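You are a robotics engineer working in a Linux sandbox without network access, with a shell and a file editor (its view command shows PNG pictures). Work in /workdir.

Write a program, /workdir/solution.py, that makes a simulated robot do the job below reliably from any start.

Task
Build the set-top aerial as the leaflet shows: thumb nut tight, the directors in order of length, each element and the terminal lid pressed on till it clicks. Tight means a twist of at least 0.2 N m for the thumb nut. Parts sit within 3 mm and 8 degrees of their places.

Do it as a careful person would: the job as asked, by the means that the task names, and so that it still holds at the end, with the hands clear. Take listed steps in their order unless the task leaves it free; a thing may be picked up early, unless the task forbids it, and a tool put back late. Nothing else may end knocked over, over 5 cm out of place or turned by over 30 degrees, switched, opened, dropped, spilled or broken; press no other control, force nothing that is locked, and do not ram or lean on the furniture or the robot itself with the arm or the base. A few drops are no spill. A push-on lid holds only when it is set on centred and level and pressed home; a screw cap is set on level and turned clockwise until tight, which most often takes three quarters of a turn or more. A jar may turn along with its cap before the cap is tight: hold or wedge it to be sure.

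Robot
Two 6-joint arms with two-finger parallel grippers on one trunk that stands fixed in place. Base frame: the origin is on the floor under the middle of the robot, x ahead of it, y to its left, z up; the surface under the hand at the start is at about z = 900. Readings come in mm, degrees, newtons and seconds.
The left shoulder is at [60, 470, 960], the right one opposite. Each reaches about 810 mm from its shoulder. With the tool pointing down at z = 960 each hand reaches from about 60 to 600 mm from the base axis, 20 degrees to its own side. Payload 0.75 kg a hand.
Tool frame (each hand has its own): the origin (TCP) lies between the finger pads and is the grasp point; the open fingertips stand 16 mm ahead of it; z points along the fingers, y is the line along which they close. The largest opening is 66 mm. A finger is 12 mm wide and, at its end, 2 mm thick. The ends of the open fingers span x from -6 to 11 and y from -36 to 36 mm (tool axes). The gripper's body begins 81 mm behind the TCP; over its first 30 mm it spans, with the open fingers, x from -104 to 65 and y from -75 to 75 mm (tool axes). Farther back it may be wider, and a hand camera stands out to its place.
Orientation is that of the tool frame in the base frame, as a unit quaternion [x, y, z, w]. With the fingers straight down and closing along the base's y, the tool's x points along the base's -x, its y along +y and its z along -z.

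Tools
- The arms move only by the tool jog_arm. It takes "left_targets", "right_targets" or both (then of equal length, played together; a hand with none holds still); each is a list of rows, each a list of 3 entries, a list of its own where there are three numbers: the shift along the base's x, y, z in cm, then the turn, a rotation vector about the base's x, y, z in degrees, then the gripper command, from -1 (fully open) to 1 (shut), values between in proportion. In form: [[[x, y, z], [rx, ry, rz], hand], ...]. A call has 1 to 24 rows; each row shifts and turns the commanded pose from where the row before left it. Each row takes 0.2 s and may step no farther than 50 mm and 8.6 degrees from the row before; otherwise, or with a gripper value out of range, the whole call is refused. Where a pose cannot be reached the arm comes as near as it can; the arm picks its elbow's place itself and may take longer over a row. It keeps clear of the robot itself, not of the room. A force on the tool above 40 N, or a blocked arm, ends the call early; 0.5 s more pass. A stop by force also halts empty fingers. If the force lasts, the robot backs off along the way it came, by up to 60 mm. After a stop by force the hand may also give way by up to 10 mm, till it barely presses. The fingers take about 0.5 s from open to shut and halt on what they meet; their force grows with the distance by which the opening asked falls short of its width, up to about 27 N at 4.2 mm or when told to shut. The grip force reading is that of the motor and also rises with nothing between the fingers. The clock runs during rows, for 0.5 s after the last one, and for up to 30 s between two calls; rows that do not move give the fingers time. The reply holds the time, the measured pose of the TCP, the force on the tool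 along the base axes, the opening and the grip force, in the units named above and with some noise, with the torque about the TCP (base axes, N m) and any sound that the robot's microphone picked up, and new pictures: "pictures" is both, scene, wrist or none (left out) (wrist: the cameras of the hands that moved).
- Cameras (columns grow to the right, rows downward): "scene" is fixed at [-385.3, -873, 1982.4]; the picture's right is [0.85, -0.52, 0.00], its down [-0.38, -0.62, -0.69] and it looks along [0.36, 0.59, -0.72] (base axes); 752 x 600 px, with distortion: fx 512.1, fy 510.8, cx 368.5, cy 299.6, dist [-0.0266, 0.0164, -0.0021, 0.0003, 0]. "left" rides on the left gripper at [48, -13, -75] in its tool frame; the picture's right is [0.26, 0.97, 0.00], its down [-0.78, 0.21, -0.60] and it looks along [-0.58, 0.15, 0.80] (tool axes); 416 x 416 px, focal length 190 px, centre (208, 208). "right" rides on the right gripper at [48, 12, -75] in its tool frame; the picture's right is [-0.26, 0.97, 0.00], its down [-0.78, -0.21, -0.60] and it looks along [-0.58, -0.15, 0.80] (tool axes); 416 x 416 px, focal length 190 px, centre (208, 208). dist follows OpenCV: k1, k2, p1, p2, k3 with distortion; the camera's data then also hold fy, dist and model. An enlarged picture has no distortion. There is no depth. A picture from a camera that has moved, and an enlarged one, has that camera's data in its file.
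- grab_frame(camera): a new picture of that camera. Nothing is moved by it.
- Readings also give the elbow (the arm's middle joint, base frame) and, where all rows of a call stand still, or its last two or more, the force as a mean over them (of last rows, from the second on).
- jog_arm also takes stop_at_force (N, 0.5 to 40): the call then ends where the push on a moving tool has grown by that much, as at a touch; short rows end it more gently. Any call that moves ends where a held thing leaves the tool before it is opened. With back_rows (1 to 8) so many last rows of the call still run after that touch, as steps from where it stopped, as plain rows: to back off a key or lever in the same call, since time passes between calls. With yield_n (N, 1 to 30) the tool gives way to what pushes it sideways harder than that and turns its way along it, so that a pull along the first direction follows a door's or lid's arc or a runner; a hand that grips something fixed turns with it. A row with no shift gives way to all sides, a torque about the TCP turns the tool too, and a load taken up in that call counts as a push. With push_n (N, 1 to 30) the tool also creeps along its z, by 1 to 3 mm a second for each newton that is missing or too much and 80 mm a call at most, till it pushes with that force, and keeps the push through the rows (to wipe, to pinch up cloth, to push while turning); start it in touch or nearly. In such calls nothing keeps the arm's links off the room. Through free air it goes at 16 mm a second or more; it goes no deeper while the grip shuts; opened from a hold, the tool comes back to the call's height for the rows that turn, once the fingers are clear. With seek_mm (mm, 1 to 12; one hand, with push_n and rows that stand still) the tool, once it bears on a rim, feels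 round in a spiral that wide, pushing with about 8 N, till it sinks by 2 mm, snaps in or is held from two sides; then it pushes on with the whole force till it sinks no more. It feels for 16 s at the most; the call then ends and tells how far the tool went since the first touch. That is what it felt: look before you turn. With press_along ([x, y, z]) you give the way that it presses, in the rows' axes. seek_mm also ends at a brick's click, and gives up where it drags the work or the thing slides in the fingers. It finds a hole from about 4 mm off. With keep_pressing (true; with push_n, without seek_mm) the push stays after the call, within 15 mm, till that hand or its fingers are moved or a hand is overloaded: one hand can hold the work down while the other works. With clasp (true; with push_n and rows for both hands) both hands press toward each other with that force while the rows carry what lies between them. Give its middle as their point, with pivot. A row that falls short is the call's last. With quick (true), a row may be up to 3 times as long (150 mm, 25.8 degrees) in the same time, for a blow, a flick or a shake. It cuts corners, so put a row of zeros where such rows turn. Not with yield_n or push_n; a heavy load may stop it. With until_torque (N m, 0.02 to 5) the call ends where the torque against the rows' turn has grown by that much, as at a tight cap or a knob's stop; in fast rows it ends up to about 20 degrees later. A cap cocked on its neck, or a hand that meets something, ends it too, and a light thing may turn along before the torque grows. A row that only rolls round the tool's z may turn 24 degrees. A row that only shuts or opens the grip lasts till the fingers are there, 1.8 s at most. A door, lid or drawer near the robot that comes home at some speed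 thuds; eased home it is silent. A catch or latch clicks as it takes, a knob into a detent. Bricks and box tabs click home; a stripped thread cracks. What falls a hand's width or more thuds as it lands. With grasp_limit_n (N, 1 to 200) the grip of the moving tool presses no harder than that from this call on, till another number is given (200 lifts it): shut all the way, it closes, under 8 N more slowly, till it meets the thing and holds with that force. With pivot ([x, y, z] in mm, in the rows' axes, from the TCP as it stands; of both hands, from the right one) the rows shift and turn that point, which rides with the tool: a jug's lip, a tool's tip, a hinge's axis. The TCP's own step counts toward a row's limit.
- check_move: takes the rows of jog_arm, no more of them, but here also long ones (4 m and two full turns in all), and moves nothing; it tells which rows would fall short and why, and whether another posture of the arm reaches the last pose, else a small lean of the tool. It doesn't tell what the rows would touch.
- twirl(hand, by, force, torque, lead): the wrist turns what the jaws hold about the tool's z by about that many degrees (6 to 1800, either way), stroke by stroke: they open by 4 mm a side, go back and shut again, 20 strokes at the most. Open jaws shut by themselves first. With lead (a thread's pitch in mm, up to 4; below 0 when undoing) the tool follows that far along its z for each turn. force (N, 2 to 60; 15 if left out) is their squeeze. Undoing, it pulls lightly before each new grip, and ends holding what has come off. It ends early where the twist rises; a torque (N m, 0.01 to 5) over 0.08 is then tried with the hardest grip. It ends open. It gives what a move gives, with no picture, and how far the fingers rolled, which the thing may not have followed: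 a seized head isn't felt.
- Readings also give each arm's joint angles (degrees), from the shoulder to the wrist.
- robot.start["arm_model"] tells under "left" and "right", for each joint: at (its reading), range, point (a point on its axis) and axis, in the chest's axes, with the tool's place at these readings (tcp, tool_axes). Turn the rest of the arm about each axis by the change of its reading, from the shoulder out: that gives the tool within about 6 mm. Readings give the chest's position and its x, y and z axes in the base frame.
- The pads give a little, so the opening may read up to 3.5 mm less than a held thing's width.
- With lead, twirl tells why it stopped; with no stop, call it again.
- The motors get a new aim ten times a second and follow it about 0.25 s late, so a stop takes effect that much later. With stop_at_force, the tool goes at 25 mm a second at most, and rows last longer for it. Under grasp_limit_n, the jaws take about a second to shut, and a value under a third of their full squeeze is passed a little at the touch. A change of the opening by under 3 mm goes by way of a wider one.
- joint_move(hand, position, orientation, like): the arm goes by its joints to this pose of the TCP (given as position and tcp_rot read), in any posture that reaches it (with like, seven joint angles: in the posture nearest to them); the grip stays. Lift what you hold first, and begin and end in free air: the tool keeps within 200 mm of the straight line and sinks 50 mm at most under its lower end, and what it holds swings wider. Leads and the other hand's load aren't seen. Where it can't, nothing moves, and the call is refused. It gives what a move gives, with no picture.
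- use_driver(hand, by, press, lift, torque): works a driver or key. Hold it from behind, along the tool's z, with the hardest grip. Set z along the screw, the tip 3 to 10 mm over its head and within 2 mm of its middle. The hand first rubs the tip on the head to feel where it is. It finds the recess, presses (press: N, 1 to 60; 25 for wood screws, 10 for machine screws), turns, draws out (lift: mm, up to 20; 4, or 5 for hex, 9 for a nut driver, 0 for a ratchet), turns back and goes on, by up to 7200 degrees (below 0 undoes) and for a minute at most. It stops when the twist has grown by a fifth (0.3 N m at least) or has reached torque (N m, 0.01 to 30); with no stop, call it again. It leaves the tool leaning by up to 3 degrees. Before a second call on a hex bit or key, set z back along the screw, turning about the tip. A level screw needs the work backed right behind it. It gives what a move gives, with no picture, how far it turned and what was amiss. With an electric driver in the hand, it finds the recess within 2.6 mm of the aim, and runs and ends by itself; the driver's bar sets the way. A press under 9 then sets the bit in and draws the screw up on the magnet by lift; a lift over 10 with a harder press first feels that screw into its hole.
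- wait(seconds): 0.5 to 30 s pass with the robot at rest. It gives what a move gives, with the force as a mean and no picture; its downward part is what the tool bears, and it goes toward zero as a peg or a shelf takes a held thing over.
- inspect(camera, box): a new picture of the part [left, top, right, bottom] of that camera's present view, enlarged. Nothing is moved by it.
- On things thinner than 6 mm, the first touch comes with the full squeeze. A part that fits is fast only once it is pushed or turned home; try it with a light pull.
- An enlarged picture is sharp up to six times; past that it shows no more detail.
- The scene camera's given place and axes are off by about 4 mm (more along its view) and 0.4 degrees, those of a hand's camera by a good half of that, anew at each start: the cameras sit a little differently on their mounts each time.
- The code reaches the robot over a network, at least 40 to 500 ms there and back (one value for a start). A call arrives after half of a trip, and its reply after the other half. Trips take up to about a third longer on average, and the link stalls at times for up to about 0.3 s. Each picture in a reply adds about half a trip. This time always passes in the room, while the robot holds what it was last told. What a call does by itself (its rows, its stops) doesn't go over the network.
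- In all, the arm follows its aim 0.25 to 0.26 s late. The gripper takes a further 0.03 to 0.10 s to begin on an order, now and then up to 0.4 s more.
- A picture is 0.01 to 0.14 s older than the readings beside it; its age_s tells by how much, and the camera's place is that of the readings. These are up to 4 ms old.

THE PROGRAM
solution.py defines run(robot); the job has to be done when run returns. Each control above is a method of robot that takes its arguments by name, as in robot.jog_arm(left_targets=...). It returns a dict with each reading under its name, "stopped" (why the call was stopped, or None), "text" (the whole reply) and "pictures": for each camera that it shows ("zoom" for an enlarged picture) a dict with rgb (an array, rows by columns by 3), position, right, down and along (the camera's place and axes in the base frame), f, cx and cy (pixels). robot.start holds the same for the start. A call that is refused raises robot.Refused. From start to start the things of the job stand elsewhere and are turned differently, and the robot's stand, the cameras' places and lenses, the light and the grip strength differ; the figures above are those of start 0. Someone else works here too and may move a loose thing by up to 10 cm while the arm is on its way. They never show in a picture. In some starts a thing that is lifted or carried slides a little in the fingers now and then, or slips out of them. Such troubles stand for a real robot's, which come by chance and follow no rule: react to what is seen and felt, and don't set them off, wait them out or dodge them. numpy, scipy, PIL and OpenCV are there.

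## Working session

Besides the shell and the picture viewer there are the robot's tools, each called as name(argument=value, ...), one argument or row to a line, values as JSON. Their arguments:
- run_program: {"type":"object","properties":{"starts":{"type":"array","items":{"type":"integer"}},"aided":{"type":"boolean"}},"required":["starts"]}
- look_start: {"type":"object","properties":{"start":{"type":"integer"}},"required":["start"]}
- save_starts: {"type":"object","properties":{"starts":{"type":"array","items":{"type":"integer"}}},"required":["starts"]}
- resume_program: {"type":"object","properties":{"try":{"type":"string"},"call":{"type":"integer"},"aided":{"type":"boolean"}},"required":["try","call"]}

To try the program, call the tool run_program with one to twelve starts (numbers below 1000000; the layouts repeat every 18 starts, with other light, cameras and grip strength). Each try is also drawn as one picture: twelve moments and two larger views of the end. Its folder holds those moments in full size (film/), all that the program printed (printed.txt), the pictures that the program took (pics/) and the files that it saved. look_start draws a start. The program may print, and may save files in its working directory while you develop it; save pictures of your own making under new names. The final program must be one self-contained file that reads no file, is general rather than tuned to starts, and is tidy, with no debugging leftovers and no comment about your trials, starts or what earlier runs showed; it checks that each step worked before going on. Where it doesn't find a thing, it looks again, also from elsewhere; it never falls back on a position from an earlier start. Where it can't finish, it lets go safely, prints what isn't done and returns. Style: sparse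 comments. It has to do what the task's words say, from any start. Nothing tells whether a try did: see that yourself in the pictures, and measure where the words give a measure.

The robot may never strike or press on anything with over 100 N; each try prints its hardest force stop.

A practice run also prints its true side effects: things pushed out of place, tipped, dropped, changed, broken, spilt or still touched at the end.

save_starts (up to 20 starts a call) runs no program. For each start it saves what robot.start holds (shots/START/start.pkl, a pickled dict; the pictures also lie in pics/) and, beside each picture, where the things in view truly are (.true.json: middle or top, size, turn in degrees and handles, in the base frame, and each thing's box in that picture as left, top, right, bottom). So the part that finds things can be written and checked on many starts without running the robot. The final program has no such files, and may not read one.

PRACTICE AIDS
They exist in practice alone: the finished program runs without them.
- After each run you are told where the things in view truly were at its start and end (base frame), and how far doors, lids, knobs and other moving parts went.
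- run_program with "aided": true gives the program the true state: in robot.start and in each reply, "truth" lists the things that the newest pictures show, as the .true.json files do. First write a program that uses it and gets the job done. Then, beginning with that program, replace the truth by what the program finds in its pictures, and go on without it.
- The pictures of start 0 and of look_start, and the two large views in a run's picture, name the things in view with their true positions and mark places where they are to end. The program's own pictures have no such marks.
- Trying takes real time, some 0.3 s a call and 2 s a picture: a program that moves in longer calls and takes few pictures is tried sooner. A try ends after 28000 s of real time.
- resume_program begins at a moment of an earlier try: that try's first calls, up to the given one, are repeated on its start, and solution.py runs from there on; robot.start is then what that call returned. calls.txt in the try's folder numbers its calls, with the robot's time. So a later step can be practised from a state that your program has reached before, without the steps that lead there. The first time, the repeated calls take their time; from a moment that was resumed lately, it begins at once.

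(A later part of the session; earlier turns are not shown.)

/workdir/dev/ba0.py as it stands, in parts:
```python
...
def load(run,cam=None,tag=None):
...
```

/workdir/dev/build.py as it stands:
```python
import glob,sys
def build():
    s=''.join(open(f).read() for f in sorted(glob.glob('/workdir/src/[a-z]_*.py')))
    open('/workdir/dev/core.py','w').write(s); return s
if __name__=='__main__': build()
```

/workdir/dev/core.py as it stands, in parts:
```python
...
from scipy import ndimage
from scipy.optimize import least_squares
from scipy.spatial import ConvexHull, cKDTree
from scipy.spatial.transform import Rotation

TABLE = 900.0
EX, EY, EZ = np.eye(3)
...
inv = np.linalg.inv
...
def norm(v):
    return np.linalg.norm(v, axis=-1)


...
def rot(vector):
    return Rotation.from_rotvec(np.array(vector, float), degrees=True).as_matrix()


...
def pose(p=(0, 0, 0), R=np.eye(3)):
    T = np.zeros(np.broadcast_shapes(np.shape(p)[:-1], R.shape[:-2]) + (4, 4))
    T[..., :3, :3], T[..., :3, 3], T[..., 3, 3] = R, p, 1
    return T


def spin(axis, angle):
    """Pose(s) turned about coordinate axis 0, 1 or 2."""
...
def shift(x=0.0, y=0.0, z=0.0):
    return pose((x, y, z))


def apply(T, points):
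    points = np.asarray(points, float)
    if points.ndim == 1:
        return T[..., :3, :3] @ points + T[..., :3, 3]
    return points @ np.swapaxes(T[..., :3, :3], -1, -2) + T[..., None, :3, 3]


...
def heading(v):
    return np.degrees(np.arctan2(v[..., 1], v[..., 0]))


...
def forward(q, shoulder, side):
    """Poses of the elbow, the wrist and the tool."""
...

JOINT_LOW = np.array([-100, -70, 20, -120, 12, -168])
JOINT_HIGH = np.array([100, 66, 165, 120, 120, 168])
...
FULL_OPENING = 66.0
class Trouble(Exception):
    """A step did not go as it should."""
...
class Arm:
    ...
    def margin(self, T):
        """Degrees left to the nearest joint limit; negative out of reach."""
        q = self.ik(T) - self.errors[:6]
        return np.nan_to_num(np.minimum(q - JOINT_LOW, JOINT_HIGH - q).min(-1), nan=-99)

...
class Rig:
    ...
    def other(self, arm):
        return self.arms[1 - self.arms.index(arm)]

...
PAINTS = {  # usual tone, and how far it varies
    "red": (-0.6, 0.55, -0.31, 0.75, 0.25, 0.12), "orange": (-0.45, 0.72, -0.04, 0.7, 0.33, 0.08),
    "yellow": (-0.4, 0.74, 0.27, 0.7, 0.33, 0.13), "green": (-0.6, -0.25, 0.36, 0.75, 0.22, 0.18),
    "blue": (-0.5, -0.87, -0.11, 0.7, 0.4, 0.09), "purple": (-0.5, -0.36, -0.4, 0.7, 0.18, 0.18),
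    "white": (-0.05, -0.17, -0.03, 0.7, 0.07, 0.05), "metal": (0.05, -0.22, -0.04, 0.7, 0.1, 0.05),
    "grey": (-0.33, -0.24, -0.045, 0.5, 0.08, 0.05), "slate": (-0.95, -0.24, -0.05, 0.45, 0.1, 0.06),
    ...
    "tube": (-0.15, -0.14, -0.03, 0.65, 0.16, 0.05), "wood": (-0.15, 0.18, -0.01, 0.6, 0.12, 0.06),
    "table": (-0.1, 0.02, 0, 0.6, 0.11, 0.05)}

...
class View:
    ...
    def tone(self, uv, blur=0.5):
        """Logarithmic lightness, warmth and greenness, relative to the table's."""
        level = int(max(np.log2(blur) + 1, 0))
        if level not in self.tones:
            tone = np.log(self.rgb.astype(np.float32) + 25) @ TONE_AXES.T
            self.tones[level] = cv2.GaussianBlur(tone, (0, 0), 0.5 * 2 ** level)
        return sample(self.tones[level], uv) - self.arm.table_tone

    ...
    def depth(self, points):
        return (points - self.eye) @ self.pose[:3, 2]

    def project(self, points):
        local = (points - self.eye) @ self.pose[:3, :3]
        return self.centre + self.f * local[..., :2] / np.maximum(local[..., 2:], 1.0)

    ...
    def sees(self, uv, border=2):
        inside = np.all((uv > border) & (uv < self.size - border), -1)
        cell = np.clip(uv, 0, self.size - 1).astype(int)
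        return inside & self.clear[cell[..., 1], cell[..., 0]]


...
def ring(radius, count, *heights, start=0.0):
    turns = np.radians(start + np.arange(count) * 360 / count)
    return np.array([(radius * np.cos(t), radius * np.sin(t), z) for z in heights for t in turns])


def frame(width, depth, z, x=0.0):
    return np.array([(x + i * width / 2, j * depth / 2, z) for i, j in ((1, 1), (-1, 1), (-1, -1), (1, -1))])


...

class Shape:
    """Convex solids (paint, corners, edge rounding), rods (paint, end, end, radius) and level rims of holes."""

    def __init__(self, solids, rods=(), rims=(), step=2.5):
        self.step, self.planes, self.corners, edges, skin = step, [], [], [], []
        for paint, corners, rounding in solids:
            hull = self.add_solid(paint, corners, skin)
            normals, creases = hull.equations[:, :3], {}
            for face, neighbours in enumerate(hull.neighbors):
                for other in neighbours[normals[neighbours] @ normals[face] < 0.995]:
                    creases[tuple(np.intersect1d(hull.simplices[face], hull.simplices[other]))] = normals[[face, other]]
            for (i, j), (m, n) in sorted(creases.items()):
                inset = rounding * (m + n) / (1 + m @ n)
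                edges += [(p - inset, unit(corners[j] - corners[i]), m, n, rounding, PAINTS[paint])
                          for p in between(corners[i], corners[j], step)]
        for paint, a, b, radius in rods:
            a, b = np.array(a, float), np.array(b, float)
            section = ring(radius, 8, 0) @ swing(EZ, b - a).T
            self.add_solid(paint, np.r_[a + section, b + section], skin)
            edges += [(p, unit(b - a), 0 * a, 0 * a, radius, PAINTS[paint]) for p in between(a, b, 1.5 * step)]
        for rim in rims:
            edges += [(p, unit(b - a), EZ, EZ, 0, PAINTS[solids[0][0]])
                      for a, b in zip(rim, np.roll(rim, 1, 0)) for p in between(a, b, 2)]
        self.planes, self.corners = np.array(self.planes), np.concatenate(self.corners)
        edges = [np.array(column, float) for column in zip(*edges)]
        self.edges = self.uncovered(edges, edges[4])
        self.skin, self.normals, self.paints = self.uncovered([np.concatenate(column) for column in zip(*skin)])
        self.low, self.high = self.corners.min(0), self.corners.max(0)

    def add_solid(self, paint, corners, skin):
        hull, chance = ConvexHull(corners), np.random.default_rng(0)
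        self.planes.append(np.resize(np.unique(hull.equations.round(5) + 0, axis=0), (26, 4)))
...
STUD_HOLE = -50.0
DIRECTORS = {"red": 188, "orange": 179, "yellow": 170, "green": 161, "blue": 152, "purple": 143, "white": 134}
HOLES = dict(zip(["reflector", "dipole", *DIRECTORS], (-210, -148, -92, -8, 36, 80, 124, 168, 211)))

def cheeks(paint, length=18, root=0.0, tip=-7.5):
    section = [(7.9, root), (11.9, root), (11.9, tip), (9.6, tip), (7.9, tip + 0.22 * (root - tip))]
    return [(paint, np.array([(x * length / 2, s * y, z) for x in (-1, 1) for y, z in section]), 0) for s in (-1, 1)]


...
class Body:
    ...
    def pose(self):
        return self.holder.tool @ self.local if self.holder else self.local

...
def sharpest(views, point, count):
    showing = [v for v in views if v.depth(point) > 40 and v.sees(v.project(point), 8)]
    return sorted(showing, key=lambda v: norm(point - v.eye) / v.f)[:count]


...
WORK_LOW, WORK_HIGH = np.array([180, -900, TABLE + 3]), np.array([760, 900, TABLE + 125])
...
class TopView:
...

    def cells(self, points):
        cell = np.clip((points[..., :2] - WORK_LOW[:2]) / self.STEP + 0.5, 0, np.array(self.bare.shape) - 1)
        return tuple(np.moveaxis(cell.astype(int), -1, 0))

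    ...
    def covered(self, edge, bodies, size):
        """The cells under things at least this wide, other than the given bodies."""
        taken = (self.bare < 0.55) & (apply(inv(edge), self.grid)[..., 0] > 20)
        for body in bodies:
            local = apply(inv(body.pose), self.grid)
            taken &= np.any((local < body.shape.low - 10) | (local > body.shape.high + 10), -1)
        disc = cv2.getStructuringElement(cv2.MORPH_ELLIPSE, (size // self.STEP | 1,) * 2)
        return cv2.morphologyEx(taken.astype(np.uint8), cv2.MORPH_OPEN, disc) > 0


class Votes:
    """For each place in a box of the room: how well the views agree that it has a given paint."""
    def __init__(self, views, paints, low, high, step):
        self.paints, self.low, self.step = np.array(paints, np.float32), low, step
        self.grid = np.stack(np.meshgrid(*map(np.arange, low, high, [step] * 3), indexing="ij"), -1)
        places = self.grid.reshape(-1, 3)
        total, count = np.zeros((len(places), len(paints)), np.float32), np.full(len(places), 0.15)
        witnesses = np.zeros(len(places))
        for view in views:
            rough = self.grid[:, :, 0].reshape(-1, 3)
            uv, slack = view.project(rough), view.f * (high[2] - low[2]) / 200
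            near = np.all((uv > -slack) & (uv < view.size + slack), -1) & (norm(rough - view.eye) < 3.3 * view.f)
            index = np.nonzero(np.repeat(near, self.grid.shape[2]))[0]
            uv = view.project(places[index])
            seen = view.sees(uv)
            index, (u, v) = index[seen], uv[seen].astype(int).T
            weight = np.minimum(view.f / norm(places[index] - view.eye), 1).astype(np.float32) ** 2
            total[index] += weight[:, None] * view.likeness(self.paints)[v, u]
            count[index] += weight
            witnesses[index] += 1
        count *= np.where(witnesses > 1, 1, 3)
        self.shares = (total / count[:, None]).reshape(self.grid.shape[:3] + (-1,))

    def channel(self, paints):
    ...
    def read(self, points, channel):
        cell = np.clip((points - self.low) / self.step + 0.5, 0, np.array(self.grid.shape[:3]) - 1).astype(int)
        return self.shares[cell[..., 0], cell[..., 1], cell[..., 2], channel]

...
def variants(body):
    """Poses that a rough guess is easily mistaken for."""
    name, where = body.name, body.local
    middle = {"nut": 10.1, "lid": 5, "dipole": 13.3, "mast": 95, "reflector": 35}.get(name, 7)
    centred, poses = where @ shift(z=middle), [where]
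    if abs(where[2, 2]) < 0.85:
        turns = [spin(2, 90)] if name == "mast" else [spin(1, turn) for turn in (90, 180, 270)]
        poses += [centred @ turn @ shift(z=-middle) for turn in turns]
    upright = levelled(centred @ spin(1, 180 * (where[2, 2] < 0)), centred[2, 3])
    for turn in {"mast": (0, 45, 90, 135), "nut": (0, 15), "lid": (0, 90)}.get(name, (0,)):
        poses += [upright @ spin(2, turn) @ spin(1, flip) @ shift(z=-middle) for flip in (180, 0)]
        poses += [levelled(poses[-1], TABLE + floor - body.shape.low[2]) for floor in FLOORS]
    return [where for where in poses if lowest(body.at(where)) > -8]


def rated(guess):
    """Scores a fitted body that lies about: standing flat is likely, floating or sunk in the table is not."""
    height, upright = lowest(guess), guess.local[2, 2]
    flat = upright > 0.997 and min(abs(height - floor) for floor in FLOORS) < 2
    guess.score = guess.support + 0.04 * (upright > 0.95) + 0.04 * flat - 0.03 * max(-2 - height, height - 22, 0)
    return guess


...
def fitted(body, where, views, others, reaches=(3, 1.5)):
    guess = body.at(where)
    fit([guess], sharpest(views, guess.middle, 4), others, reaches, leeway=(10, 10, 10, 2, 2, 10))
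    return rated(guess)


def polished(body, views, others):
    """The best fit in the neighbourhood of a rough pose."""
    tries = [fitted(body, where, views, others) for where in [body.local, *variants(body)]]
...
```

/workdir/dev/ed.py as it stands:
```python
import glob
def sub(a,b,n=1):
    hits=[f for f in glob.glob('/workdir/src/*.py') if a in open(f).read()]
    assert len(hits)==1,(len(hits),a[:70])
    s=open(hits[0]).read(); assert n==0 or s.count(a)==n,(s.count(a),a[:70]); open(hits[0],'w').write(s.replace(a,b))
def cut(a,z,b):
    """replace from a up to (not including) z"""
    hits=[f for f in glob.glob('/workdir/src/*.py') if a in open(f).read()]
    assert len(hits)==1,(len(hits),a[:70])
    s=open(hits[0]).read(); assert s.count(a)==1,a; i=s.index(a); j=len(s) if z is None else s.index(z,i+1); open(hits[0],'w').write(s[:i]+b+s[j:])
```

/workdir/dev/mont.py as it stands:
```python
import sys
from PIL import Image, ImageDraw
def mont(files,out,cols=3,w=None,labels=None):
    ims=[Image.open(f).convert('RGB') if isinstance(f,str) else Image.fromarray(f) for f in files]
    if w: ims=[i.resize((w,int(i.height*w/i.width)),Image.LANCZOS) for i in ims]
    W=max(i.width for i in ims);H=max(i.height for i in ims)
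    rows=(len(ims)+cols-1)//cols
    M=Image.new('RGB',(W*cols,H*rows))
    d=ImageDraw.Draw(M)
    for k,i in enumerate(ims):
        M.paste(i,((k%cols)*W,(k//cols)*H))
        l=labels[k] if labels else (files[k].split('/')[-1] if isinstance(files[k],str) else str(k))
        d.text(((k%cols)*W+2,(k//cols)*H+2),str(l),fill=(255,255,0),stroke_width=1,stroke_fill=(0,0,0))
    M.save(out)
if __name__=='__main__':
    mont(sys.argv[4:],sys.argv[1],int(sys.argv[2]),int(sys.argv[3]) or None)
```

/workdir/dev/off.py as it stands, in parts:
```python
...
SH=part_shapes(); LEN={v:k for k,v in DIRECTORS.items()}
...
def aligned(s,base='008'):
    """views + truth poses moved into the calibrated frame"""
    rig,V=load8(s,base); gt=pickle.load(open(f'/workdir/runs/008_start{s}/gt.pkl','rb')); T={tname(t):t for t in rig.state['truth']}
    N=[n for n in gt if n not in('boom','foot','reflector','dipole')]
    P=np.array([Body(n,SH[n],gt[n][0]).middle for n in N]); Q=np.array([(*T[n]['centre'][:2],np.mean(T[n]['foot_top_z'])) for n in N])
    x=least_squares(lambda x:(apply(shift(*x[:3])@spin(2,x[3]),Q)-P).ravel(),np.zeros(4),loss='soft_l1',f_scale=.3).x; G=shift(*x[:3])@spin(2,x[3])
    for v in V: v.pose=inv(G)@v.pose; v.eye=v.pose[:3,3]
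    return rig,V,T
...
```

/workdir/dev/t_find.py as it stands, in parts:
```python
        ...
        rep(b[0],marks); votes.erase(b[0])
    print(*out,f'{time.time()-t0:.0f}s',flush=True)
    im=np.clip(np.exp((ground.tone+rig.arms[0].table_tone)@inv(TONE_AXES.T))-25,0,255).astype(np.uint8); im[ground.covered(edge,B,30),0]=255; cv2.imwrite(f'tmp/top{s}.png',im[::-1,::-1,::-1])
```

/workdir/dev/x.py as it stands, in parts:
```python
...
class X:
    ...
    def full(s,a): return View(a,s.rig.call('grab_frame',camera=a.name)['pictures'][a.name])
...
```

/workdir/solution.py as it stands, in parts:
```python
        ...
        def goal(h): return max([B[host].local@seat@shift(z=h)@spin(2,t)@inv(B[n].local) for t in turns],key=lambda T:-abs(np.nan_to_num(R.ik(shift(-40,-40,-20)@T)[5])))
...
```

```bash
cd /workdir && export OMP_NUM_THREADS=1 && cat > src/i_room.py <<'E'


# ---------------------------------------------------------------- keeping clear

FINGER_BALLS = np.array([(x, y + radius, z, radius) for xs, y, z, radius in [
    ((-0.5, 3.5, 7.5), 0, 15, 1.2), ((-1.5, 3, 7.7), 0.3, 10.5, 2.1), ((-2.8, 2.5, 7.7), 0.8, 4.5, 3),
    ((-3.5, 7.5), 1.7, -4, 4.4), ((-6.5, 7.5), 3, -16, 6.2), ((-9.5, 9.5), 4.5, -31, 8.5),
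    ((-11, 11), 6.3, -48, 11), ((-8, 8), 7, -68, 11)] for x in xs])
PALM_BALLS = np.array([(x, y, -94, 18) for x in (-15, 15) for y in (-62, -33, 33, 62)] + [
    (0, 0, -112, 36), (0, 0, -150, 38), (0, 0, -195, 45), (-45, 0, -120, 33), (-75, 0, -120, 34), (45, 0, -92, 27)])
PLATFORM_FRONT, PLATFORM_TOP = 190.0, 960.0
FAR = 45.0


def hand_balls(opening):
    """Balls (x, y, z, radius) that fill the hand, in the tool frame."""
    finger = FINGER_BALLS + (0, opening / 2, 0, 0)
    return np.r_[finger, finger * (1, -1, 1, 1), PALM_BALLS]


def placed(T, balls):
    centres = apply(T, balls[:, :3])
    return np.concatenate([centres, np.broadcast_to(balls[:, 3:], centres.shape[:-1] + (1,))], -1)


def arm_balls(arm, q, cargo):
    """The balls that ride with the tool, then those of the arm's links, for joint angles q."""
    elbow, wrist, tool = forward(q, arm.shoulder, arm.side)
    link = np.outer(np.arange(-300, -40, 50), (0, 0, 1, 0)) + (0, 0, 0, 42)
    return np.concatenate([placed(tool, cargo), placed(wrist, link), placed(elbow, link[2:] - (60, 0, 0, 0))], -2)


def cargo_of(arm):
    held = placed(arm.held.local, arm.held.shape.balls) if arm.held else np.zeros((0, 4))
    return np.r_[hand_balls(max(arm.width, arm.opening)), held]


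def gaps(balls, others):
    """Each ball's distance to the nearest of the others."""
    flat = balls.reshape(-1, 4)
    return ((cdist(flat[:, :3], others[:, :3]) - others[:, 3]).min(1) - flat[:, 3]).reshape(balls.shape[:-1])


class Room:
    """The table's front edge, and the distance to everything on the table that is no part of the job."""

    STEP, HEIGHT = 10, 250

    def __init__(self, ground, edge, bodies, views):
        self.edge, skip = edge, self.STEP // ground.STEP
        grid, taken = ground.grid[::skip, ::skip], ground.covered(edge, bodies, 30)[::skip, ::skip]
        taken = ndimage.grey_closing(taken.astype(np.uint8), 6) > 0
        heights = taken * np.minimum(80 + 25 * ndimage.distance_transform_edt(taken), self.HEIGHT)
        for cap in self.bottle_caps(views):
            heights[norm(grid[..., :2] - cap[:2]) < 36] = cap[2] + 15 - TABLE
        self.field = ndimage.distance_transform_edt(np.arange(0, 350, self.STEP) >= heights[..., None], self.STEP) - 3

    def bottle_caps(self, views):
        """A clear bottle shows only as a coloured cap that hangs in the air."""
        paints = ("red", "orange", "yellow", "green", "blue")
        low, high = np.r_[WORK_LOW[:2], TABLE + 140], np.r_[620, WORK_HIGH[1], TABLE + self.HEIGHT]
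        votes = Votes(views, [PAINTS[paint] for paint in paints], low, high, 8)
        sure = (votes.shares.sum(-1) > 0.7) & (votes.witnesses > 4)
        labels, _ = ndimage.label(sure, np.ones((3, 3, 3)))
        return [votes.grid[box][sure[box]].mean(0) for box in ndimage.find_objects(labels) if sure[box].sum() > 6]

    def inset(self, points):
        """How far points lie behind the table's front edge."""
        return (points - self.edge[:3, 3]) @ self.edge[:3, 0]

    def clutter(self, points):
        cells = np.moveaxis(points - np.r_[WORK_LOW[:2], TABLE], -1, 0) / self.STEP
        platform = np.maximum(points[..., 0] - PLATFORM_FRONT, points[..., 2] - PLATFORM_TOP)
        pole = norm(points[..., :2]) - 80
        return np.minimum.reduce([ndimage.map_coordinates(self.field, cells, order=1, mode="nearest"), platform, pole])


class Obstacles:
    """The room, some bodies and some balls, as they stand at one moment."""

    def __init__(self, room, bodies, balls=()):
        self.room, self.balls = room, balls
        self.solids = [(body.shape, inv(body.pose)) for body in bodies]
        skins = [apply(body.pose, body.shape.cloud) for body in bodies]
        self.owners = np.repeat(np.arange(len(skins)), [len(skin) for skin in skins])
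        self.tree = cKDTree(np.concatenate(skins))

    def from_bodies(self, points):
        distance, nearest = self.tree.query(points, distance_upper_bound=2 * FAR, eps=0.05)
        close = np.nonzero(distance < 8)[0]
        owners = self.owners[nearest[close]]
        for owner in np.unique(owners):
            (shape, back), index = self.solids[owner], close[owners == owner]
            distance[index] = shape.distance(apply(back, points[index]))
        return distance

    def clearance(self, balls, floor=TABLE):
        """Each ball's distance to the nearest obstacle."""
        flat = balls.reshape(-1, 4)
        points = flat[:, :3]
        free = np.minimum.reduce([self.from_bodies(points), self.room.clutter(points) - 6, points[:, 2] - floor])
        free -= flat[:, 3]
        if len(self.balls):
            near = np.all((points > self.balls[:, :3].min(0) - 140) & (points < self.balls[:, :3].max(0) + 140), 1)
            free[near] = np.minimum(free[near], gaps(flat[near], self.balls))
        return np.minimum(free, FAR).reshape(balls.shape[:-1])

    def spare(self, arm, tools, cargo):
        """The clearance of each tool pose beyond what is wanted: more for the bulky parts than for the fingertips."""
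        spare, reached = np.full(tools.shape[:-2], -99.0), arm.margin(tools) > 0
        if reached.any():
            balls = arm_balls(arm, arm.ik(tools[reached]), cargo)
            spare[reached] = (self.clearance(balls) - np.minimum(0.35 * balls[..., 3], 7)).min(-1)
        return spare


class Route:
    """Joint angles to pass through, so that the arm and what it holds stay clear on the way to a goal."""

    MARGIN = 22.0
    LEVERS = np.array([1, 1, 0.8, 0.4, 0.4, 0.3])

    def __init__(self, arm, goal, obstacles):
        self.arm, self.obstacles, self.cargo = arm, obstacles, cargo_of(arm)
        self.ends = np.array([arm.q, arm.ik(goal)])
        self.end_balls = arm_balls(arm, self.ends, self.cargo)
        self.end_clearance = obstacles.clearance(self.end_balls)
        self.end_inset = obstacles.room.inset(arm.fk(self.ends)[:, :3, 3]).min()

    def free(self, q, growth):
        balls = arm_balls(self.arm, q, self.cargo)
        away = norm(balls[:, None, :, :3] - self.end_balls[..., :3])
        wanted = np.minimum((0.8 * self.end_clearance - 1.5 + growth * away).min(1), self.MARGIN)
        wanted = np.minimum(wanted, (self.end_clearance - 1 + growth * away).min(1))
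        over_table = self.obstacles.room.inset(balls[:, 0, :3]) > min(self.end_inset - 15, 50)
        return np.all(self.obstacles.clearance(balls) >= wanted, 1) & (over_table | (not self.arm.held))

    def passable(self, a, b, growth):
        rough = arm_balls(self.arm, np.linspace(a, b, 6), self.cargo[::3])
        steps = np.linspace(a, b, 3 + int(norm(np.diff(rough, axis=0)).sum(0).max() / 9))[1:-1]
        return self.free(steps[::6], growth).all() and self.free(steps, growth).all()

    def stations(self, count):
        """Places to pass through: above and behind both ends, and scattered between them."""
        tools = self.arm.fk(self.ends)
        near = [self.arm.ik(shift(z=up) @ tools @ shift(z=-back))
                for up, back in ((30, 0), (70, 0), (120, 0), (170, 0), (0, 40), (0, 90), (60, 60))]
        near += [self.ends - (0, lean, -bend, 0, 0, 0) for lean, bend in ((10, 0), (22, 0), (15, 15), (30, 20))]
        near = np.concatenate(near)
        near = near[np.isfinite(near).all(1)]
        a, b = near[CHANCE.integers(len(near), size=(2, count))]
        scatter = CHANCE.normal(size=(count, 6)) / self.LEVERS * CHANCE.uniform(0, 5 + count / 30, (count, 1))
        q = np.r_[near, a + (b - a) * np.clip(CHANCE.uniform(-0.7, 1.2, (count, 6)), 0, 1) + scatter]
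        return q[np.all((q > JOINT_LOW + 3) & (q < JOINT_HIGH - 3), 1)]

    def find(self):
        if self.passable(*self.ends, 0.15):
            return self.ends[1:]
        for count, growth in ((60, 0.15), (250, 0.08), (500, 0.03)):
            nodes = self.stations(count)
            nodes = np.r_[self.ends, nodes[self.free(nodes, growth)]]
            lengths = cdist(nodes * self.LEVERS, nodes * self.LEVERS) + 12
            for _ in range(count):
                before = dijkstra(lengths, indices=0, return_predecessors=True)[1]
                chain = [1]
                while chain[0] > 0:
                    chain.insert(0, before[chain[0]])
                if chain[0] < 0:
                    break
                legs = (leg for leg in zip(chain, chain[1:]) if not self.passable(*nodes[list(leg)], growth))
                blocked = next(legs, None)
                if blocked is None:
                    return nodes[chain[1:]]
                lengths[blocked] = lengths[blocked[::-1]] = np.inf
                lengths[list(blocked)] += 3
        raise Trouble("no free way for the arm")
E
cd dev && python - <<'E'
from ed import *
sub("from scipy.optimize import least_squares\n","from scipy.optimize import least_squares\nfrom scipy.sparse.csgraph import dijkstra\n")
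sub("from scipy.spatial.transform","from scipy.spatial.distance import cdist\nfrom scipy.spatial.transform")
sub('''        self.low, self.high = self.corners.min(0), self.corners.max(0)
''','''        self.low, self.high = self.corners.min(0), self.corners.max(0)
        self.cloud = thinned(np.r_[self.corners, self.edges[0], self.skin], step + 1)
        self.balls = np.pad(thinned(np.r_[self.corners, self.edges[0]], 9), ((0, 0), (0, 1)), constant_values=0.5)
''')
sub('''class Shape:''','''def thinned(points, step):
    return points[np.unique(np.floor(points / step), axis=0, return_index=True)[1]]


class Shape:''')
sub('''    fit([guess], sharpest(views, guess.middle, 4), others, reaches, leeway=(10, 10, 10, 2, 2, 10))
    return rated(guess)
''','''    fit([guess], sharpest(views, guess.middle, 4), others, reaches, leeway=(10, 10, 10, 2, 2, 10))
    core = apply(guess.local, body.shape.skin[::6] - 2.5 * body.shape.normals[::6])
    overlap = sum(np.mean(other.shape.distance(apply(inv(other.pose), core)) < -0.5) for other in others)
    rated(guess).score -= overlap
    return guess
''')
sub('''    return [where for where in poses if lowest''','''    if name == "nut":
        poses += [upright @ spin(2, turn) @ spin(1, 50) @ shift(z=-middle) for turn in range(0, 360, 45)]
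    return [where for where in poses if lowest''')
sub('''        count *= np.where(witnesses > 1, 1, 3)
''','''        count *= np.where(witnesses > 1, 1, 3)
        self.witnesses = witnesses.reshape(self.grid.shape[:3])
''')
sub("JOINT_LOW = np.array([-100, -70, 20, -120, 12, -168])","JOINT_LOW = np.array([-100, -70, 30, -120, 12, -168])")
s=open('t_find.py').read().replace("    print(*out","    room=Room(ground,edge,B,V); out.append(np.round(room.bottle_caps(V)).tolist()); pickle.dump((room,{b.name:b.local for b in B}),open(f'tmp/room{s}.pkl','wb'))\n    print(*out").replace("im[ground.covered(edge,B,30),0]=255","im[room.clutter(ground.grid)<0,0]=255; im[room.clutter(ground.grid+(0,0,180))<0,2]=255")
open('t_find.py','w').write(s)
E
cd ..; (python dev/t_find.py 0 1 2 3 4 5 > tmp/f1.txt 2>&1 & python dev/t_find.py 6 7 8 10 13 16 > tmp/f2.txt 2>&1; wait; cat tmp/f1.txt tmp/f2.txt | sed 's/\[[a-z]* [0-9.>]*\] //g'); rm -f tmp/a.png; python dev/mont.py tmp/a.png 3 560 tmp/top{0,1,2,3,4,5,6,7,8,10,13,16}.png; python -c "
import pickle; print(pickle.load(open('shots/0/start.pkl','rb'))['arm_model']['left']['range'])"
```

```text
0 edge 226/0.2 5s [] 34s
1 edge 226/0.5 4s [] 31s
2 edge 276/0.2 fitt .42/.50 4s [] 27s
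3 edge 276/-0.5 5s [] 37s
4 edge 226/-0.5 5s mast .40/.65 [] 33s
5 edge 326/0.5 foot .42/.50 fitt .44/.52 4s **purp .61/.83 [ 2. 28.  8.] rank 0 3 [] 33s
6 edge 226/0.5 5s [[440.0, -456.0, 1104.0]] 34s
7 edge 228/-0.5 5s [] 27s
8 edge 326/0.0 4s [] 26s
10 edge 224/0.0 4s whit .44/.75 [] 32s
13 edge 226/0.0 5s [] 26s
16 edge 226/-0.5 5s [] 30s
[[-175.0, 175.0], [-104.0, 70.0], [0.0, 0.0], [2.0, 178.0], [-175.0, 175.0], [-105.0, 126.0], [-175.0, 175.0]]
```

View /workdir/tmp/a.png

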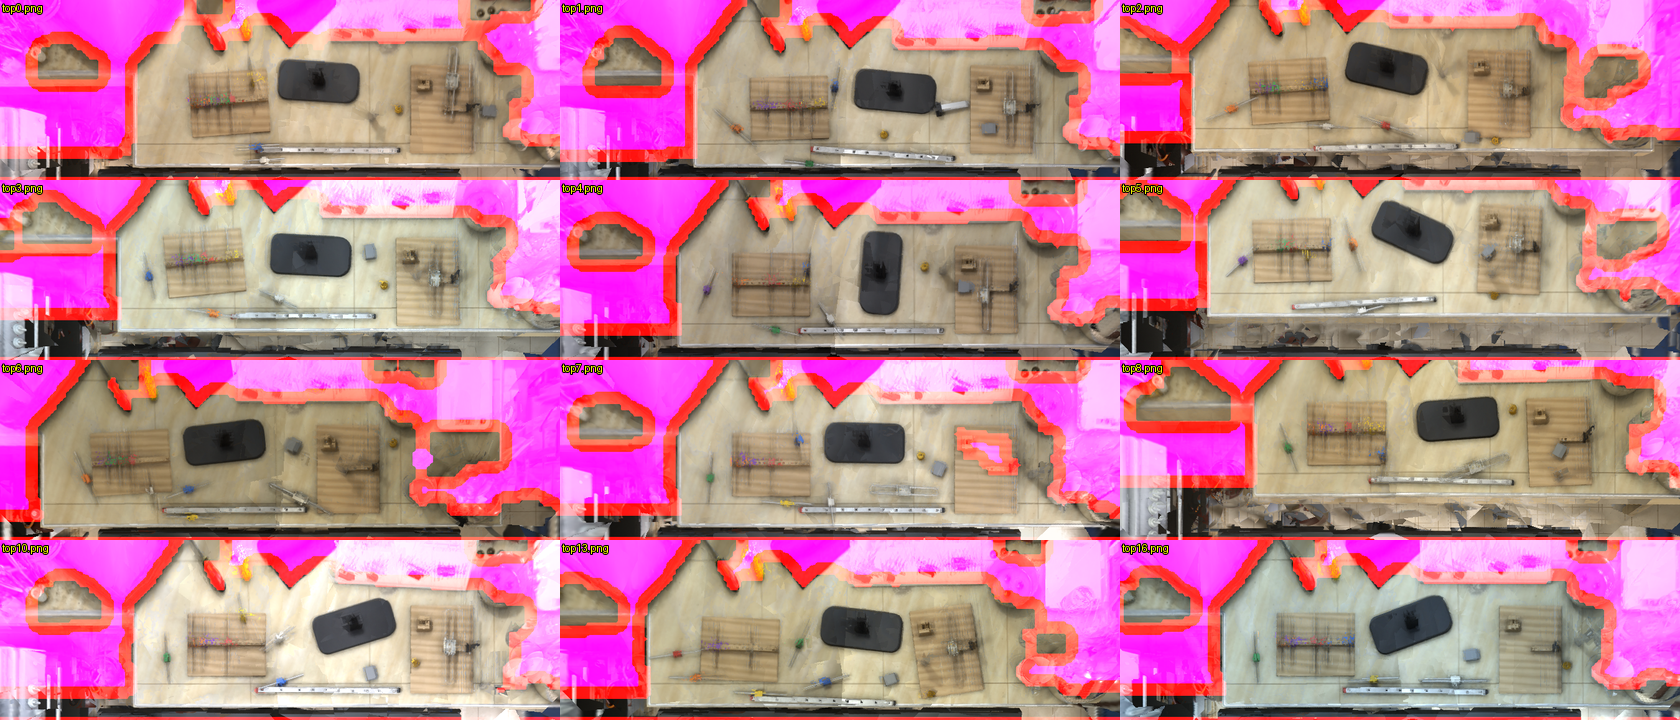

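```bash
cd /workdir && export OMP_NUM_THREADS=1 && cat > dev/t1.py <<'E'
from off import *
D={0:(0,0),1:(0,0),2:(50,200),3:(50,50),4:(0,50),5:(100,200),6:(0,300),7:(0,50),8:(100,0),10:(0,0),13:(0,150),16:(0,100)}
for s,d in D.items():
    rig,V,T=aligned(s); V=[v for v in V if v.f<200]; c=np.r_[np.array([440,-755.])+d,1108]
    room,B=pickle.load(open(f'tmp/room{s}.pkl','rb')); F=B['fittings board']
    t=np.array([v.tone(v.project(c)) for v in V if v.sees(v.project(c)) and v.depth(c)>0])
    votes=Votes(V,[(-0.3,0.85,0.1,0.9,0.45,0.45),(-0.5,-0.85,0,0.9,0.35,0.45)],np.r_[180,-900,1040],np.r_[620,900,1150],8)
    sure=(votes.shares.sum(-1)>0.55)&(votes.witnesses>2); L,_=ndimage.label(sure,np.ones((3,3,3)))
    print(s,F[:2,3]-d,round(heading(F[:3,0])),'cap',t.mean(0),[(np.round(votes.grid[b][sure[b]].mean(0)-c).astype(int).tolist(),int(sure[b].sum())) for b in ndimage.find_objects(L)])
E
python dev/t1.py
```

```text
0 [ 405.11 -520.71] -90 cap [-0.5   0.96  0.33] [([-140, -33, 20], 1), ([-114, -28, 25], 5), ([-92, -33, 20], 1), ([-78, -81, -12], 4), ([-84, -49, 12], 1), ([-1, 2, 2], 106)]
1 [ 404.91 -520.09] -90 cap [-0.51  0.96  0.34] [([-144, -57, -12], 2), ([-148, -13, 32], 2), ([-132, -33, 20], 1), ([-124, -15, 30], 4), ([-132, 879, 28], 1), ([-108, -33, 20], 3), ([-80, -92, -22], 15), ([-76, -41, 4], 1), ([1, -8, -4], 81), ([-15, 55, 23], 3)]
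2 [ 405.1  -519.89] -90 cap [-0.26  0.99  0.37] [([-230, -193, -12], 1), ([-222, -209, -16], 4), ([-208, -239, -40], 10), ([-202, -201, -52], 4), ([-206, -245, -68], 2), ([-145, -219, 3], 57), ([-190, -273, -60], 1), ([-178, -249, -20], 2), ([-162, -297, -68], 2), ([-150, -145, 20], 5), ([-142, -297, -68], 1), ([-129, -143, -29], 9), ([-112, -270, -41], 7), ([-118, -137, 28], 1), ([-46, -121, 4], 1), ([-46, -105, 12], 1), ([-33, -177, -41], 3), ([-1, 4, -2], 69), ([26, -25, -20], 1), ([42, -1, -36], 1)]
3 [ 380.26 -525.07] -89 cap [-0.28  0.98  0.37] [([-198, -147, -68], 1), ([-186, -79, 16], 8), ([-198, 1093, 36], 1), ([-182, -99, 4], 3), ([-190, 821, -20], 1), ([-128, -159, -43], 47), ([-166, -3, 12], 1), ([-166, 17, 8], 2), ([-142, -83, 12], 1), ([-134, -99, 4], 1), ([-123, -70, -1], 15), ([-94, 21, 36], 1), ([-3, 3, 0], 69), ([-46, -183, -60], 2), ([2, -35, -20], 1), ([25, -66, -27], 10), ([38, -95, -44], 2)]
4 [ 404.82 -520.67] -90 cap [-0.31  0.94  0.34] [([-228, 1357, -44], 3), ([-220, 1357, -68], 1), ([-150, -77, 26], 4), ([-89, -166, -42], 39), ([-116, -99, 12], 3), ([-116, -83, 20], 1), ([-84, -67, 0], 4), ([-44, 8, 33], 3), ([5, -13, -4], 110), ([36, -99, -44], 1)]
5 [ 431.27 -553.57] -92 cap [-0.46  0.25  0.03] [([-280, 351, 36], 1), ([-272, -193, -8], 2), ([-272, 239, 12], 1), ([-264, -209, -8], 2), ([-246, -257, -63], 7), ([-256, -225, -24], 2), ([-241, -257, -33], 6), ([-216, -221, 12], 27), ([-196, -131, 9], 24), ([-186, -299, -54], 5), ([-189, -133, -17], 13), ([-196, 127, 36], 2), ([-184, -193, 4], 3), ([-187, -172, -7], 3), ([-162, -177, -34], 10), ([-88, -89, 36], 1), ([-68, -201, -44], 16), ([-56, -17, 28], 1), ([-40, -17, 28], 1), ([6, -51, -4], 74)]
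6 [ 405.07 -520.26] -90 cap [-0.17  0.88  0.3 ] [([-128, -333, -29], 97), ([-124, 651, 20], 1), ([-116, -381, -12], 1), ([-112, -261, -4], 2), ([-100, -381, -12], 1), ([5, 0, -7], 90), ([-7, -368, -55], 5), ([-12, -341, -12], 1), ([-1, -276, -59], 6), ([148, 1203, 36], 1)]
7 [419.75 155.12] 0 cap [-0.45  0.72  0.26] [([-140, 821, -36], 1), ([-100, -179, -52], 1), ([-92, -155, -28], 1), ([-92, -139, -20], 1), ([-60, 13, 36], 1), ([-32, -135, -16], 2), ([-4, -8, -4], 65), ([-28, -159, -32], 2), ([12, -79, -40], 2), ([28, -67, -28], 1), ([28, -51, -20], 1)]
8 [ 392.52 -511.3 ] -88 cap [-0.33  0.99  0.36] [([-304, 1391, -36], 1), ([-304, 1399, -60], 1), ([-288, 549, 30], 4), ([-283, 570, 36], 3), ([-280, 543, 0], 2), ([-256, 583, 28], 1), ([-240, -121, -68], 1), ([-205, -140, -47], 3), ([-208, -121, -36], 1), ([-200, -33, 28], 1), ([-188, -49, 20], 2), ([-164, -45, -4], 2), ([-156, -81, -4], 2), ([-35, 47, 17], 3), ([-3, 1, 2], 60)]
10 [ 404.93 -520.78] -90 cap [-0.37  0.95  0.35] [([-228, 1383, -28], 1), ([-228, 1391, -68], 1), ([-180, 519, -12], 1), ([-148, -25, 28], 1), ([-132, -41, 20], 1), ([-116, -25, 28], 3), ([-124, 743, 12], 1), ([-108, -41, 20], 3), ([-84, -113, -32], 6), ([-84, -81, -12], 1), ([-84, -65, 4], 1), ([-84, -49, 12], 1), ([-76, -145, -52], 1), ([1, -2, -2], 103), ([-28, 79, 36], 1), ([-12, 58, 20], 3), ([-12, -145, -52], 1)]
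13 [ 400.21 -492.76] -82 cap [-0.3   1.04  0.39] [([-212, 129, -8], 2), ([-99, -176, 11], 18), ([-94, -141, -18], 4), ([-84, -215, 4], 1), ([-84, -167, -52], 3), ([-84, -95, 0], 4), ([-13, -245, -46], 11), ([-10, -128, -27], 16), ([2, 1, -4], 63), ([-20, 33, 28], 1), ([28, -175, -60], 1), ([28, -159, -52], 1), ([36, -191, -68], 1), ([68, -167, -52], 1)]
16 [ 404.66 -520.05] -90 cap [-0.25  0.94  0.34] [([-132, 795, -36], 1), ([-84, -82, -7], 3), ([-36, -81, 36], 2), ([-1, -3, -2], 82), ([8, -85, -32], 18), ([18, -47, -12], 10), ([20, -77, -44], 1), ([36, -85, -31], 3)]
```

```bash
cd /workdir && export OMP_NUM_THREADS=1 && cd dev && python - <<'E'
from ed import *
cut('''        paints = ("red", "orange", "yellow", "green", "blue")''','''    def inset''','''        low, high = np.r_[WORK_LOW[:2], TABLE + 140], np.r_[620, WORK_HIGH[1], TABLE + self.HEIGHT]
        votes = Votes(views, [PAINTS["warm"], PAINTS["cool"]], low, high, 8)
        sure = (votes.shares.sum(-1) > 0.55) & (votes.witnesses > 2)
        labels, _ = ndimage.label(sure, np.ones((3, 3, 3)))
        return [votes.grid[box][sure[box]].mean(0) for box in ndimage.find_objects(labels) if sure[box].sum() > 30]

''')
sub('''    "table": (-0.1, 0.02, 0, 0.6, 0.11, 0.05)}''','''    "warm": (-0.3, 0.85, 0.1, 0.9, 0.45, 0.45), "cool": (-0.5, -0.85, 0, 0.9, 0.35, 0.45),
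    "table": (-0.1, 0.02, 0, 0.6, 0.11, 0.05)}''')
sub('''    def cells(self, points):''','''    def under(self, body):
        local = apply(inv(body.pose), self.grid)
        return np.all((local > body.shape.low - 10) & (local < body.shape.high + 10), -1)

    def cells(self, points):''')
sub('''            local = apply(inv(body.pose), self.grid)
            taken &= np.any((local < body.shape.low - 10) | (local > body.shape.high + 10), -1)
''','''            taken &= ~self.under(body)
''')
sub('''        taken = ndimage.grey_closing(taken.astype(np.uint8), 6) > 0
''','''        taken = ndimage.binary_fill_holes(ndimage.grey_closing(taken.astype(np.uint8), 6))
''')
sub('''def cheeks(''','''SEATS = {  # in the leaflet's order: what each part goes on, and where
    "mast": ("foot", shift(z=12)), "boom": ("mast", shift(-STUD_HOLE, 0, 94.7)), "nut": ("mast", shift(z=109.7)),
    **{name: ("boom", shift(HOLES[name], 0, 15)) for name in ("reflector", "dipole")}, "lid": ("dipole", shift(z=22)),
    **{name: ("boom", shift(HOLES[name], 0, 15)) for name in DIRECTORS}}


def layout(site):
    """Where every part ends if the foot stands at the site(s)."""
    poses = {"foot": site}
    for name, (host, seat) in SEATS.items():
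        poses[name] = poses[host] @ seat
    return poses


def alike(name, where):
    """The poses in which a part looks and fits the same."""
    return where[..., None, :, :] @ spin(2, np.arange(0, 360, {"boom": 360, "nut": 30}.get(name, 180)))


def cheeks(''')
sub('211)))\n\n\nSEATS','211)))\nSEATS')
E
cd ..; cat > src/j_grasp.py <<'E'


# ---------------------------------------------------------------- grasps

FINGERTIP = np.array([3.2, 0, 16])
SLACK = 16.0        # how much wider than the part the fingers open
HAND_OVER = 3.0     # the cost of passing a part to the other hand


def grasps_at(centre, closing, width, tilts, cost=0.0, firm=True, depth=5.0, approach=-EZ):
    """Tool poses that close on a point; a firm grasp is one with which the part can be seated."""
    for tilt, y in itertools.product(tilts, (closing, -closing)):
        z = rot(tilt * closing) @ approach
        yield pose(centre, np.c_[np.cross(y, z), y, z]) @ pose(depth * EZ - FINGERTIP), width, cost, firm


def rod_grasps(centre, width, rolls):
    for roll in rolls:
        turned = rot(roll * EY)
        yield from grasps_at(centre, turned @ EX, width, np.sign(centre[1]) * np.array([20, 0, -20, -35, -50]),
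                             cost=abs(centre[1]) / 100, firm=False, approach=-turned @ EZ)


def list_grasps(name):
    above, below = np.arange(-70, 71, 10), np.arange(90, 271, 15)
    if name == "foot":
        yield from grasps_at((0, 0, 33), EX, 37.9, above, depth=9)
        yield from grasps_at((0, 0, 33), EY, 31.8, above, depth=9)
    elif name == "mast":
        yield from grasps_at((0, 0, 95), EY, 23.8, above, depth=6.5)
        yield from grasps_at((0, 0, 92), EX, 39.7, above, 0.7)
        for closing, width in ((EX, 19.6), (EY, 13.6)):
            yield from grasps_at((0, 0, 68), closing, width, (-90, -75, 75, 90), 0.3)
            yield from grasps_at((0, 0, 25), closing, width, range(60, 301, 15), 0.5, firm=False)
    elif name == "boom":
        for x in (-80, -45, -12, 10, 45, 80):
            for roll in (0, 90, 180, 270):
                turned = rot(roll * EX)
                yield from grasps_at((x, 0, 7.5) + 2.5 * turned @ EZ, turned @ EY, 15, above[1::1 + (roll > 0)],
                                     abs(x + 5) / 40, firm=abs(x) < 20 and not roll, depth=6, approach=-turned @ EZ)
    elif name == "nut":
        for closing in ring(1, 12, 0, start=15)[:6]:
            yield from grasps_at((0, 0, 10), closing, 24.8, range(-45, 46, 15))
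            yield from grasps_at((0, 0, 9), closing, 24.8, range(90, 271, 30), firm=False, depth=3)
    elif name == "lid":
        for closing, width in ((EX, 33.8), (EY, 43.8)):
            yield from grasps_at((0, 0, 6.5), closing, width, above, depth=4)
            yield from grasps_at((0, 0, 3.5), closing, width, below, firm=False, depth=4)
    elif name == "reflector":
        yield from grasps_at((0, 0, 55), EX, 11.8, above, 0.3, depth=7)
        yield from grasps_at((0, 0, 38), EX, 11.8, above, depth=7)
        yield from grasps_at((0, 0, 49), EY, 17.6, (-105, -90, -75, -60, 60, 75, 90, 105), 0.5, depth=3)
        for y in (-80, -45, 45, 80):
            yield from rod_grasps((0, y, 63), 6, [0])
    elif name == "dipole":
        yield from grasps_at((0, 0, 14), EX, 32, above, depth=7)
        yield from grasps_at((0, 0, 12), EX, 32, below, firm=False)
        for y in (-85, -50, 50, 85):
            yield from rod_grasps((0, y, 8.2), 27, (0, 180))
            yield from rod_grasps((11, y, 8.2), 5, (60, 90, 120))
            yield from rod_grasps((-11, y, 8.2), 5, (-60, -90, -120))
    else:
        yield from grasps_at((0, 0, 8.5), EX, 18, above)
        yield from grasps_at((0, 0, 5), EX, 18, below, firm=False)
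        for y in (40, DIRECTORS[name] / 2 - 16):
            for side in (-1, 1):
                yield from rod_grasps((0, side * y, 7), 5, range(0, 360, 45))


@functools.cache
class Grasps:
    """The ways to hold a part, and which two of them leave room for each other."""

    def __init__(self, name, shape):
        self.tools, self.widths, self.costs, self.firm = map(np.array, zip(*list_grasps(name)))
        self.balls = np.array([placed(tool, hand_balls(width + SLACK / 2)) for tool, width in zip(self.tools, self.widths)])
        self.balls = self.balls[:, (self.balls[0, :, 3] > 4) | (np.arange(self.balls.shape[1]) % 2 == 0)]
        self.balls[..., 3] = 1.2 * self.balls[..., 3] + 2

    def apart_from(self, balls):
        return gaps(self.balls, balls).min(1) > 0

    @functools.cached_property
    def apart(self):
        return np.array([self.apart_from(balls) for balls in self.balls])

    def relayed(self, costs):
        """Costs by arm and grasp, where the part may change hands up to twice on the way."""
        for _ in range(2):
            costs = np.minimum(costs, HAND_OVER + np.where(self.apart, (costs + self.costs)[::-1, None], np.inf).min(-1))
        return costs


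def strain(arm, tools):
    """The cost of working in these poses: it grows near the joints' limits and with the hand's tilt."""
    margin = arm.margin(tools)
    return np.where(margin > 0, 1.5 * np.exp(-np.abs(margin) / 8) + 0.7 * (1 + tools[..., 2, 2]), np.inf)


def access(arm, tools, widths, obstacles, rise, tolerance=0.0):
    """The cost of coming to these poses with open fingers and of rising from them, or the other way round."""
    cost, widths = strain(arm, tools) + strain(arm, shift(z=rise) @ tools), np.broadcast_to(widths, tools.shape[:-2])
    for width in np.unique(widths[np.isfinite(cost)]):
        chosen, spare = (widths == width) & np.isfinite(cost), np.full(cost.shape, FAR)
        for up, back in ((0, 0), (0, 14), (0, 35), (rise / 2, 0), (rise, 0)):
            live = chosen & (spare > -tolerance)
            hand = hand_balls(min(width + SLACK * (up == 0), FULL_OPENING))
            spare[live] = np.minimum(spare[live], obstacles.spare(arm, shift(z=up) @ tools[live] @ shift(z=-back), hand))
        cost += np.where(spare > -tolerance, 2 * np.exp(-np.maximum(spare, -1) / 2), np.inf)
    return cost / 2
E
cat > dev/t1.py <<'E'
from off import *
for n in ['foot',*SEATS][:9]:
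    t=time.time(); g=Grasps(n,SH[n]); a=g.apart
    own=np.array([ (SH[n].distance(apply(T,hand_balls(w+4)[:,:3]))-hand_balls(w)[:,3]).min() for T,w in zip(g.tools,g.widths)])
    print(n,len(g.tools),g.firm.sum(),'apart',a.mean().round(2),'self hit',(own<0).sum(),(own[g.firm]<0).sum(),len(SH[n].balls),len(SH[n].cloud),round(time.time()-t,1))
E
python dev/t1.py; grep -v -E '^#[0-9]+ (grab|insp|wait)' runs/017_start0/log.txt | grep -E 'mean|until|foot' | cut -c1-190 | tail -26
```

```text
foot 60 60 apart 0.0 self hit 6 6 208 2095 0.0
mast 144 76 apart 0.49 self hit 2 2 114 644 0.2
boom 420 56 apart 0.41 self hit 120 16 208 966 1.8
nut 168 84 apart 0.14 self hit 0 0 24 238 0.3
reflector 116 76 apart 0.22 self hit 28 28 158 1180 0.1
dipole 376 30 apart 0.63 self hit 20 8 120 891 1.3
lid 112 60 apart 0.22 self hit 0 0 36 343 0.1
red 376 30 apart 0.56 self hit 16 6 56 380 1.3
orange 376 30 apart 0.55 self hit 16 6 54 379 1.2
#184 jog_  R [399.0 -148.2 1050.1] F[4.6 5.9 0.8] w24.9/26.9 {'until_torque': 0.2}  
#189 jog_  R [398.3 -148.4 1052.4] F[0.0 1.1 -0.4] w23.4/27.6 {'until_torque': 0.2}  
#194 jog_  R [398.7 -150.0 1052.9] F[-0.2 0.2 -0.5] w24.8/27.1 {'until_torque': 0.2}  
#199 jog_  R [397.7 -148.1 1053.2] F[4.5 3.9 -0.5] w22.9/26.9 {'until_torque': 0.2}  
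#204 jog_  R [398.4 -149.3 1053.5] F[0.3 0.7 -0.2] w24.5/27.2 {'until_torque': 0.2}  
#209 jog_  R [399.1 -150.3 1053.5] F[2.2 2.4 -0.5] w22.9/27.1 {'until_torque': 0.2}  
#214 jog_  R [399.1 -150.3 1054.9] F[-3.0 -1.3 -1.5] w0.1/21.1 {'until_torque': 0.2} stopped in row 15 (right hand): the held thing left the tool; the commanded pose is now the measured one 
   mean [-1.77, -2.0, -1.74] M [0.15, -0.09, -0.03]
   mean [-0.32, -0.32, -0.02] M [-0.13, 0.06, 0.0]
   T aerial foot 260.0 [402.0, -150.0, 923.0] -96.0 0 [900.0, 946.0]
   mean [-0.08, 0.26, 0.38] M [-0.12, 0.05, -0.01]
   T aerial foot 260.0 [402.0, -150.0, 923.0] -96.0 0 [900.0, 946.0]
   mean [3.51, 4.01, 3.77] M [-0.18, 0.12, 0.02]
   T aerial foot 260.0 [402.0, -150.0, 923.0] -96.0 0 [900.0, 946.0]
   mean [-4.1, -3.58, -2.95] M [0.05, -0.15, 0.02]
   T aerial foot 260.0 [402.0, -150.0, 923.0] -96.0 0 [900.0, 946.0]
   mean [-3.88, -3.39, -2.31] M [0.16, -0.1, 0.03]
   T aerial foot 260.0 [402.0, -150.0, 923.0] -96.0 0 [900.0, 946.0]
   mean [1.49, 1.48, 2.04] M [0.0, 0.08, 0.04]
   T aerial foot 260.0 [402.0, -150.0, 923.0] -96.0 0 [900.0, 946.0]
   mean [-2.49, -1.64, -1.71] M [0.03, -0.11, 0.04]
   T aerial foot 260.0 [402.0, -150.0, 923.0] -96.0 0 [900.0, 946.0]
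   mean [-2.07, -2.01, -1.73] M [0.1, -0.17, -0.03]
   T aerial foot 260.0 [402.0, -150.0, 923.0] -96.0 0 [900.0, 946.0]
```

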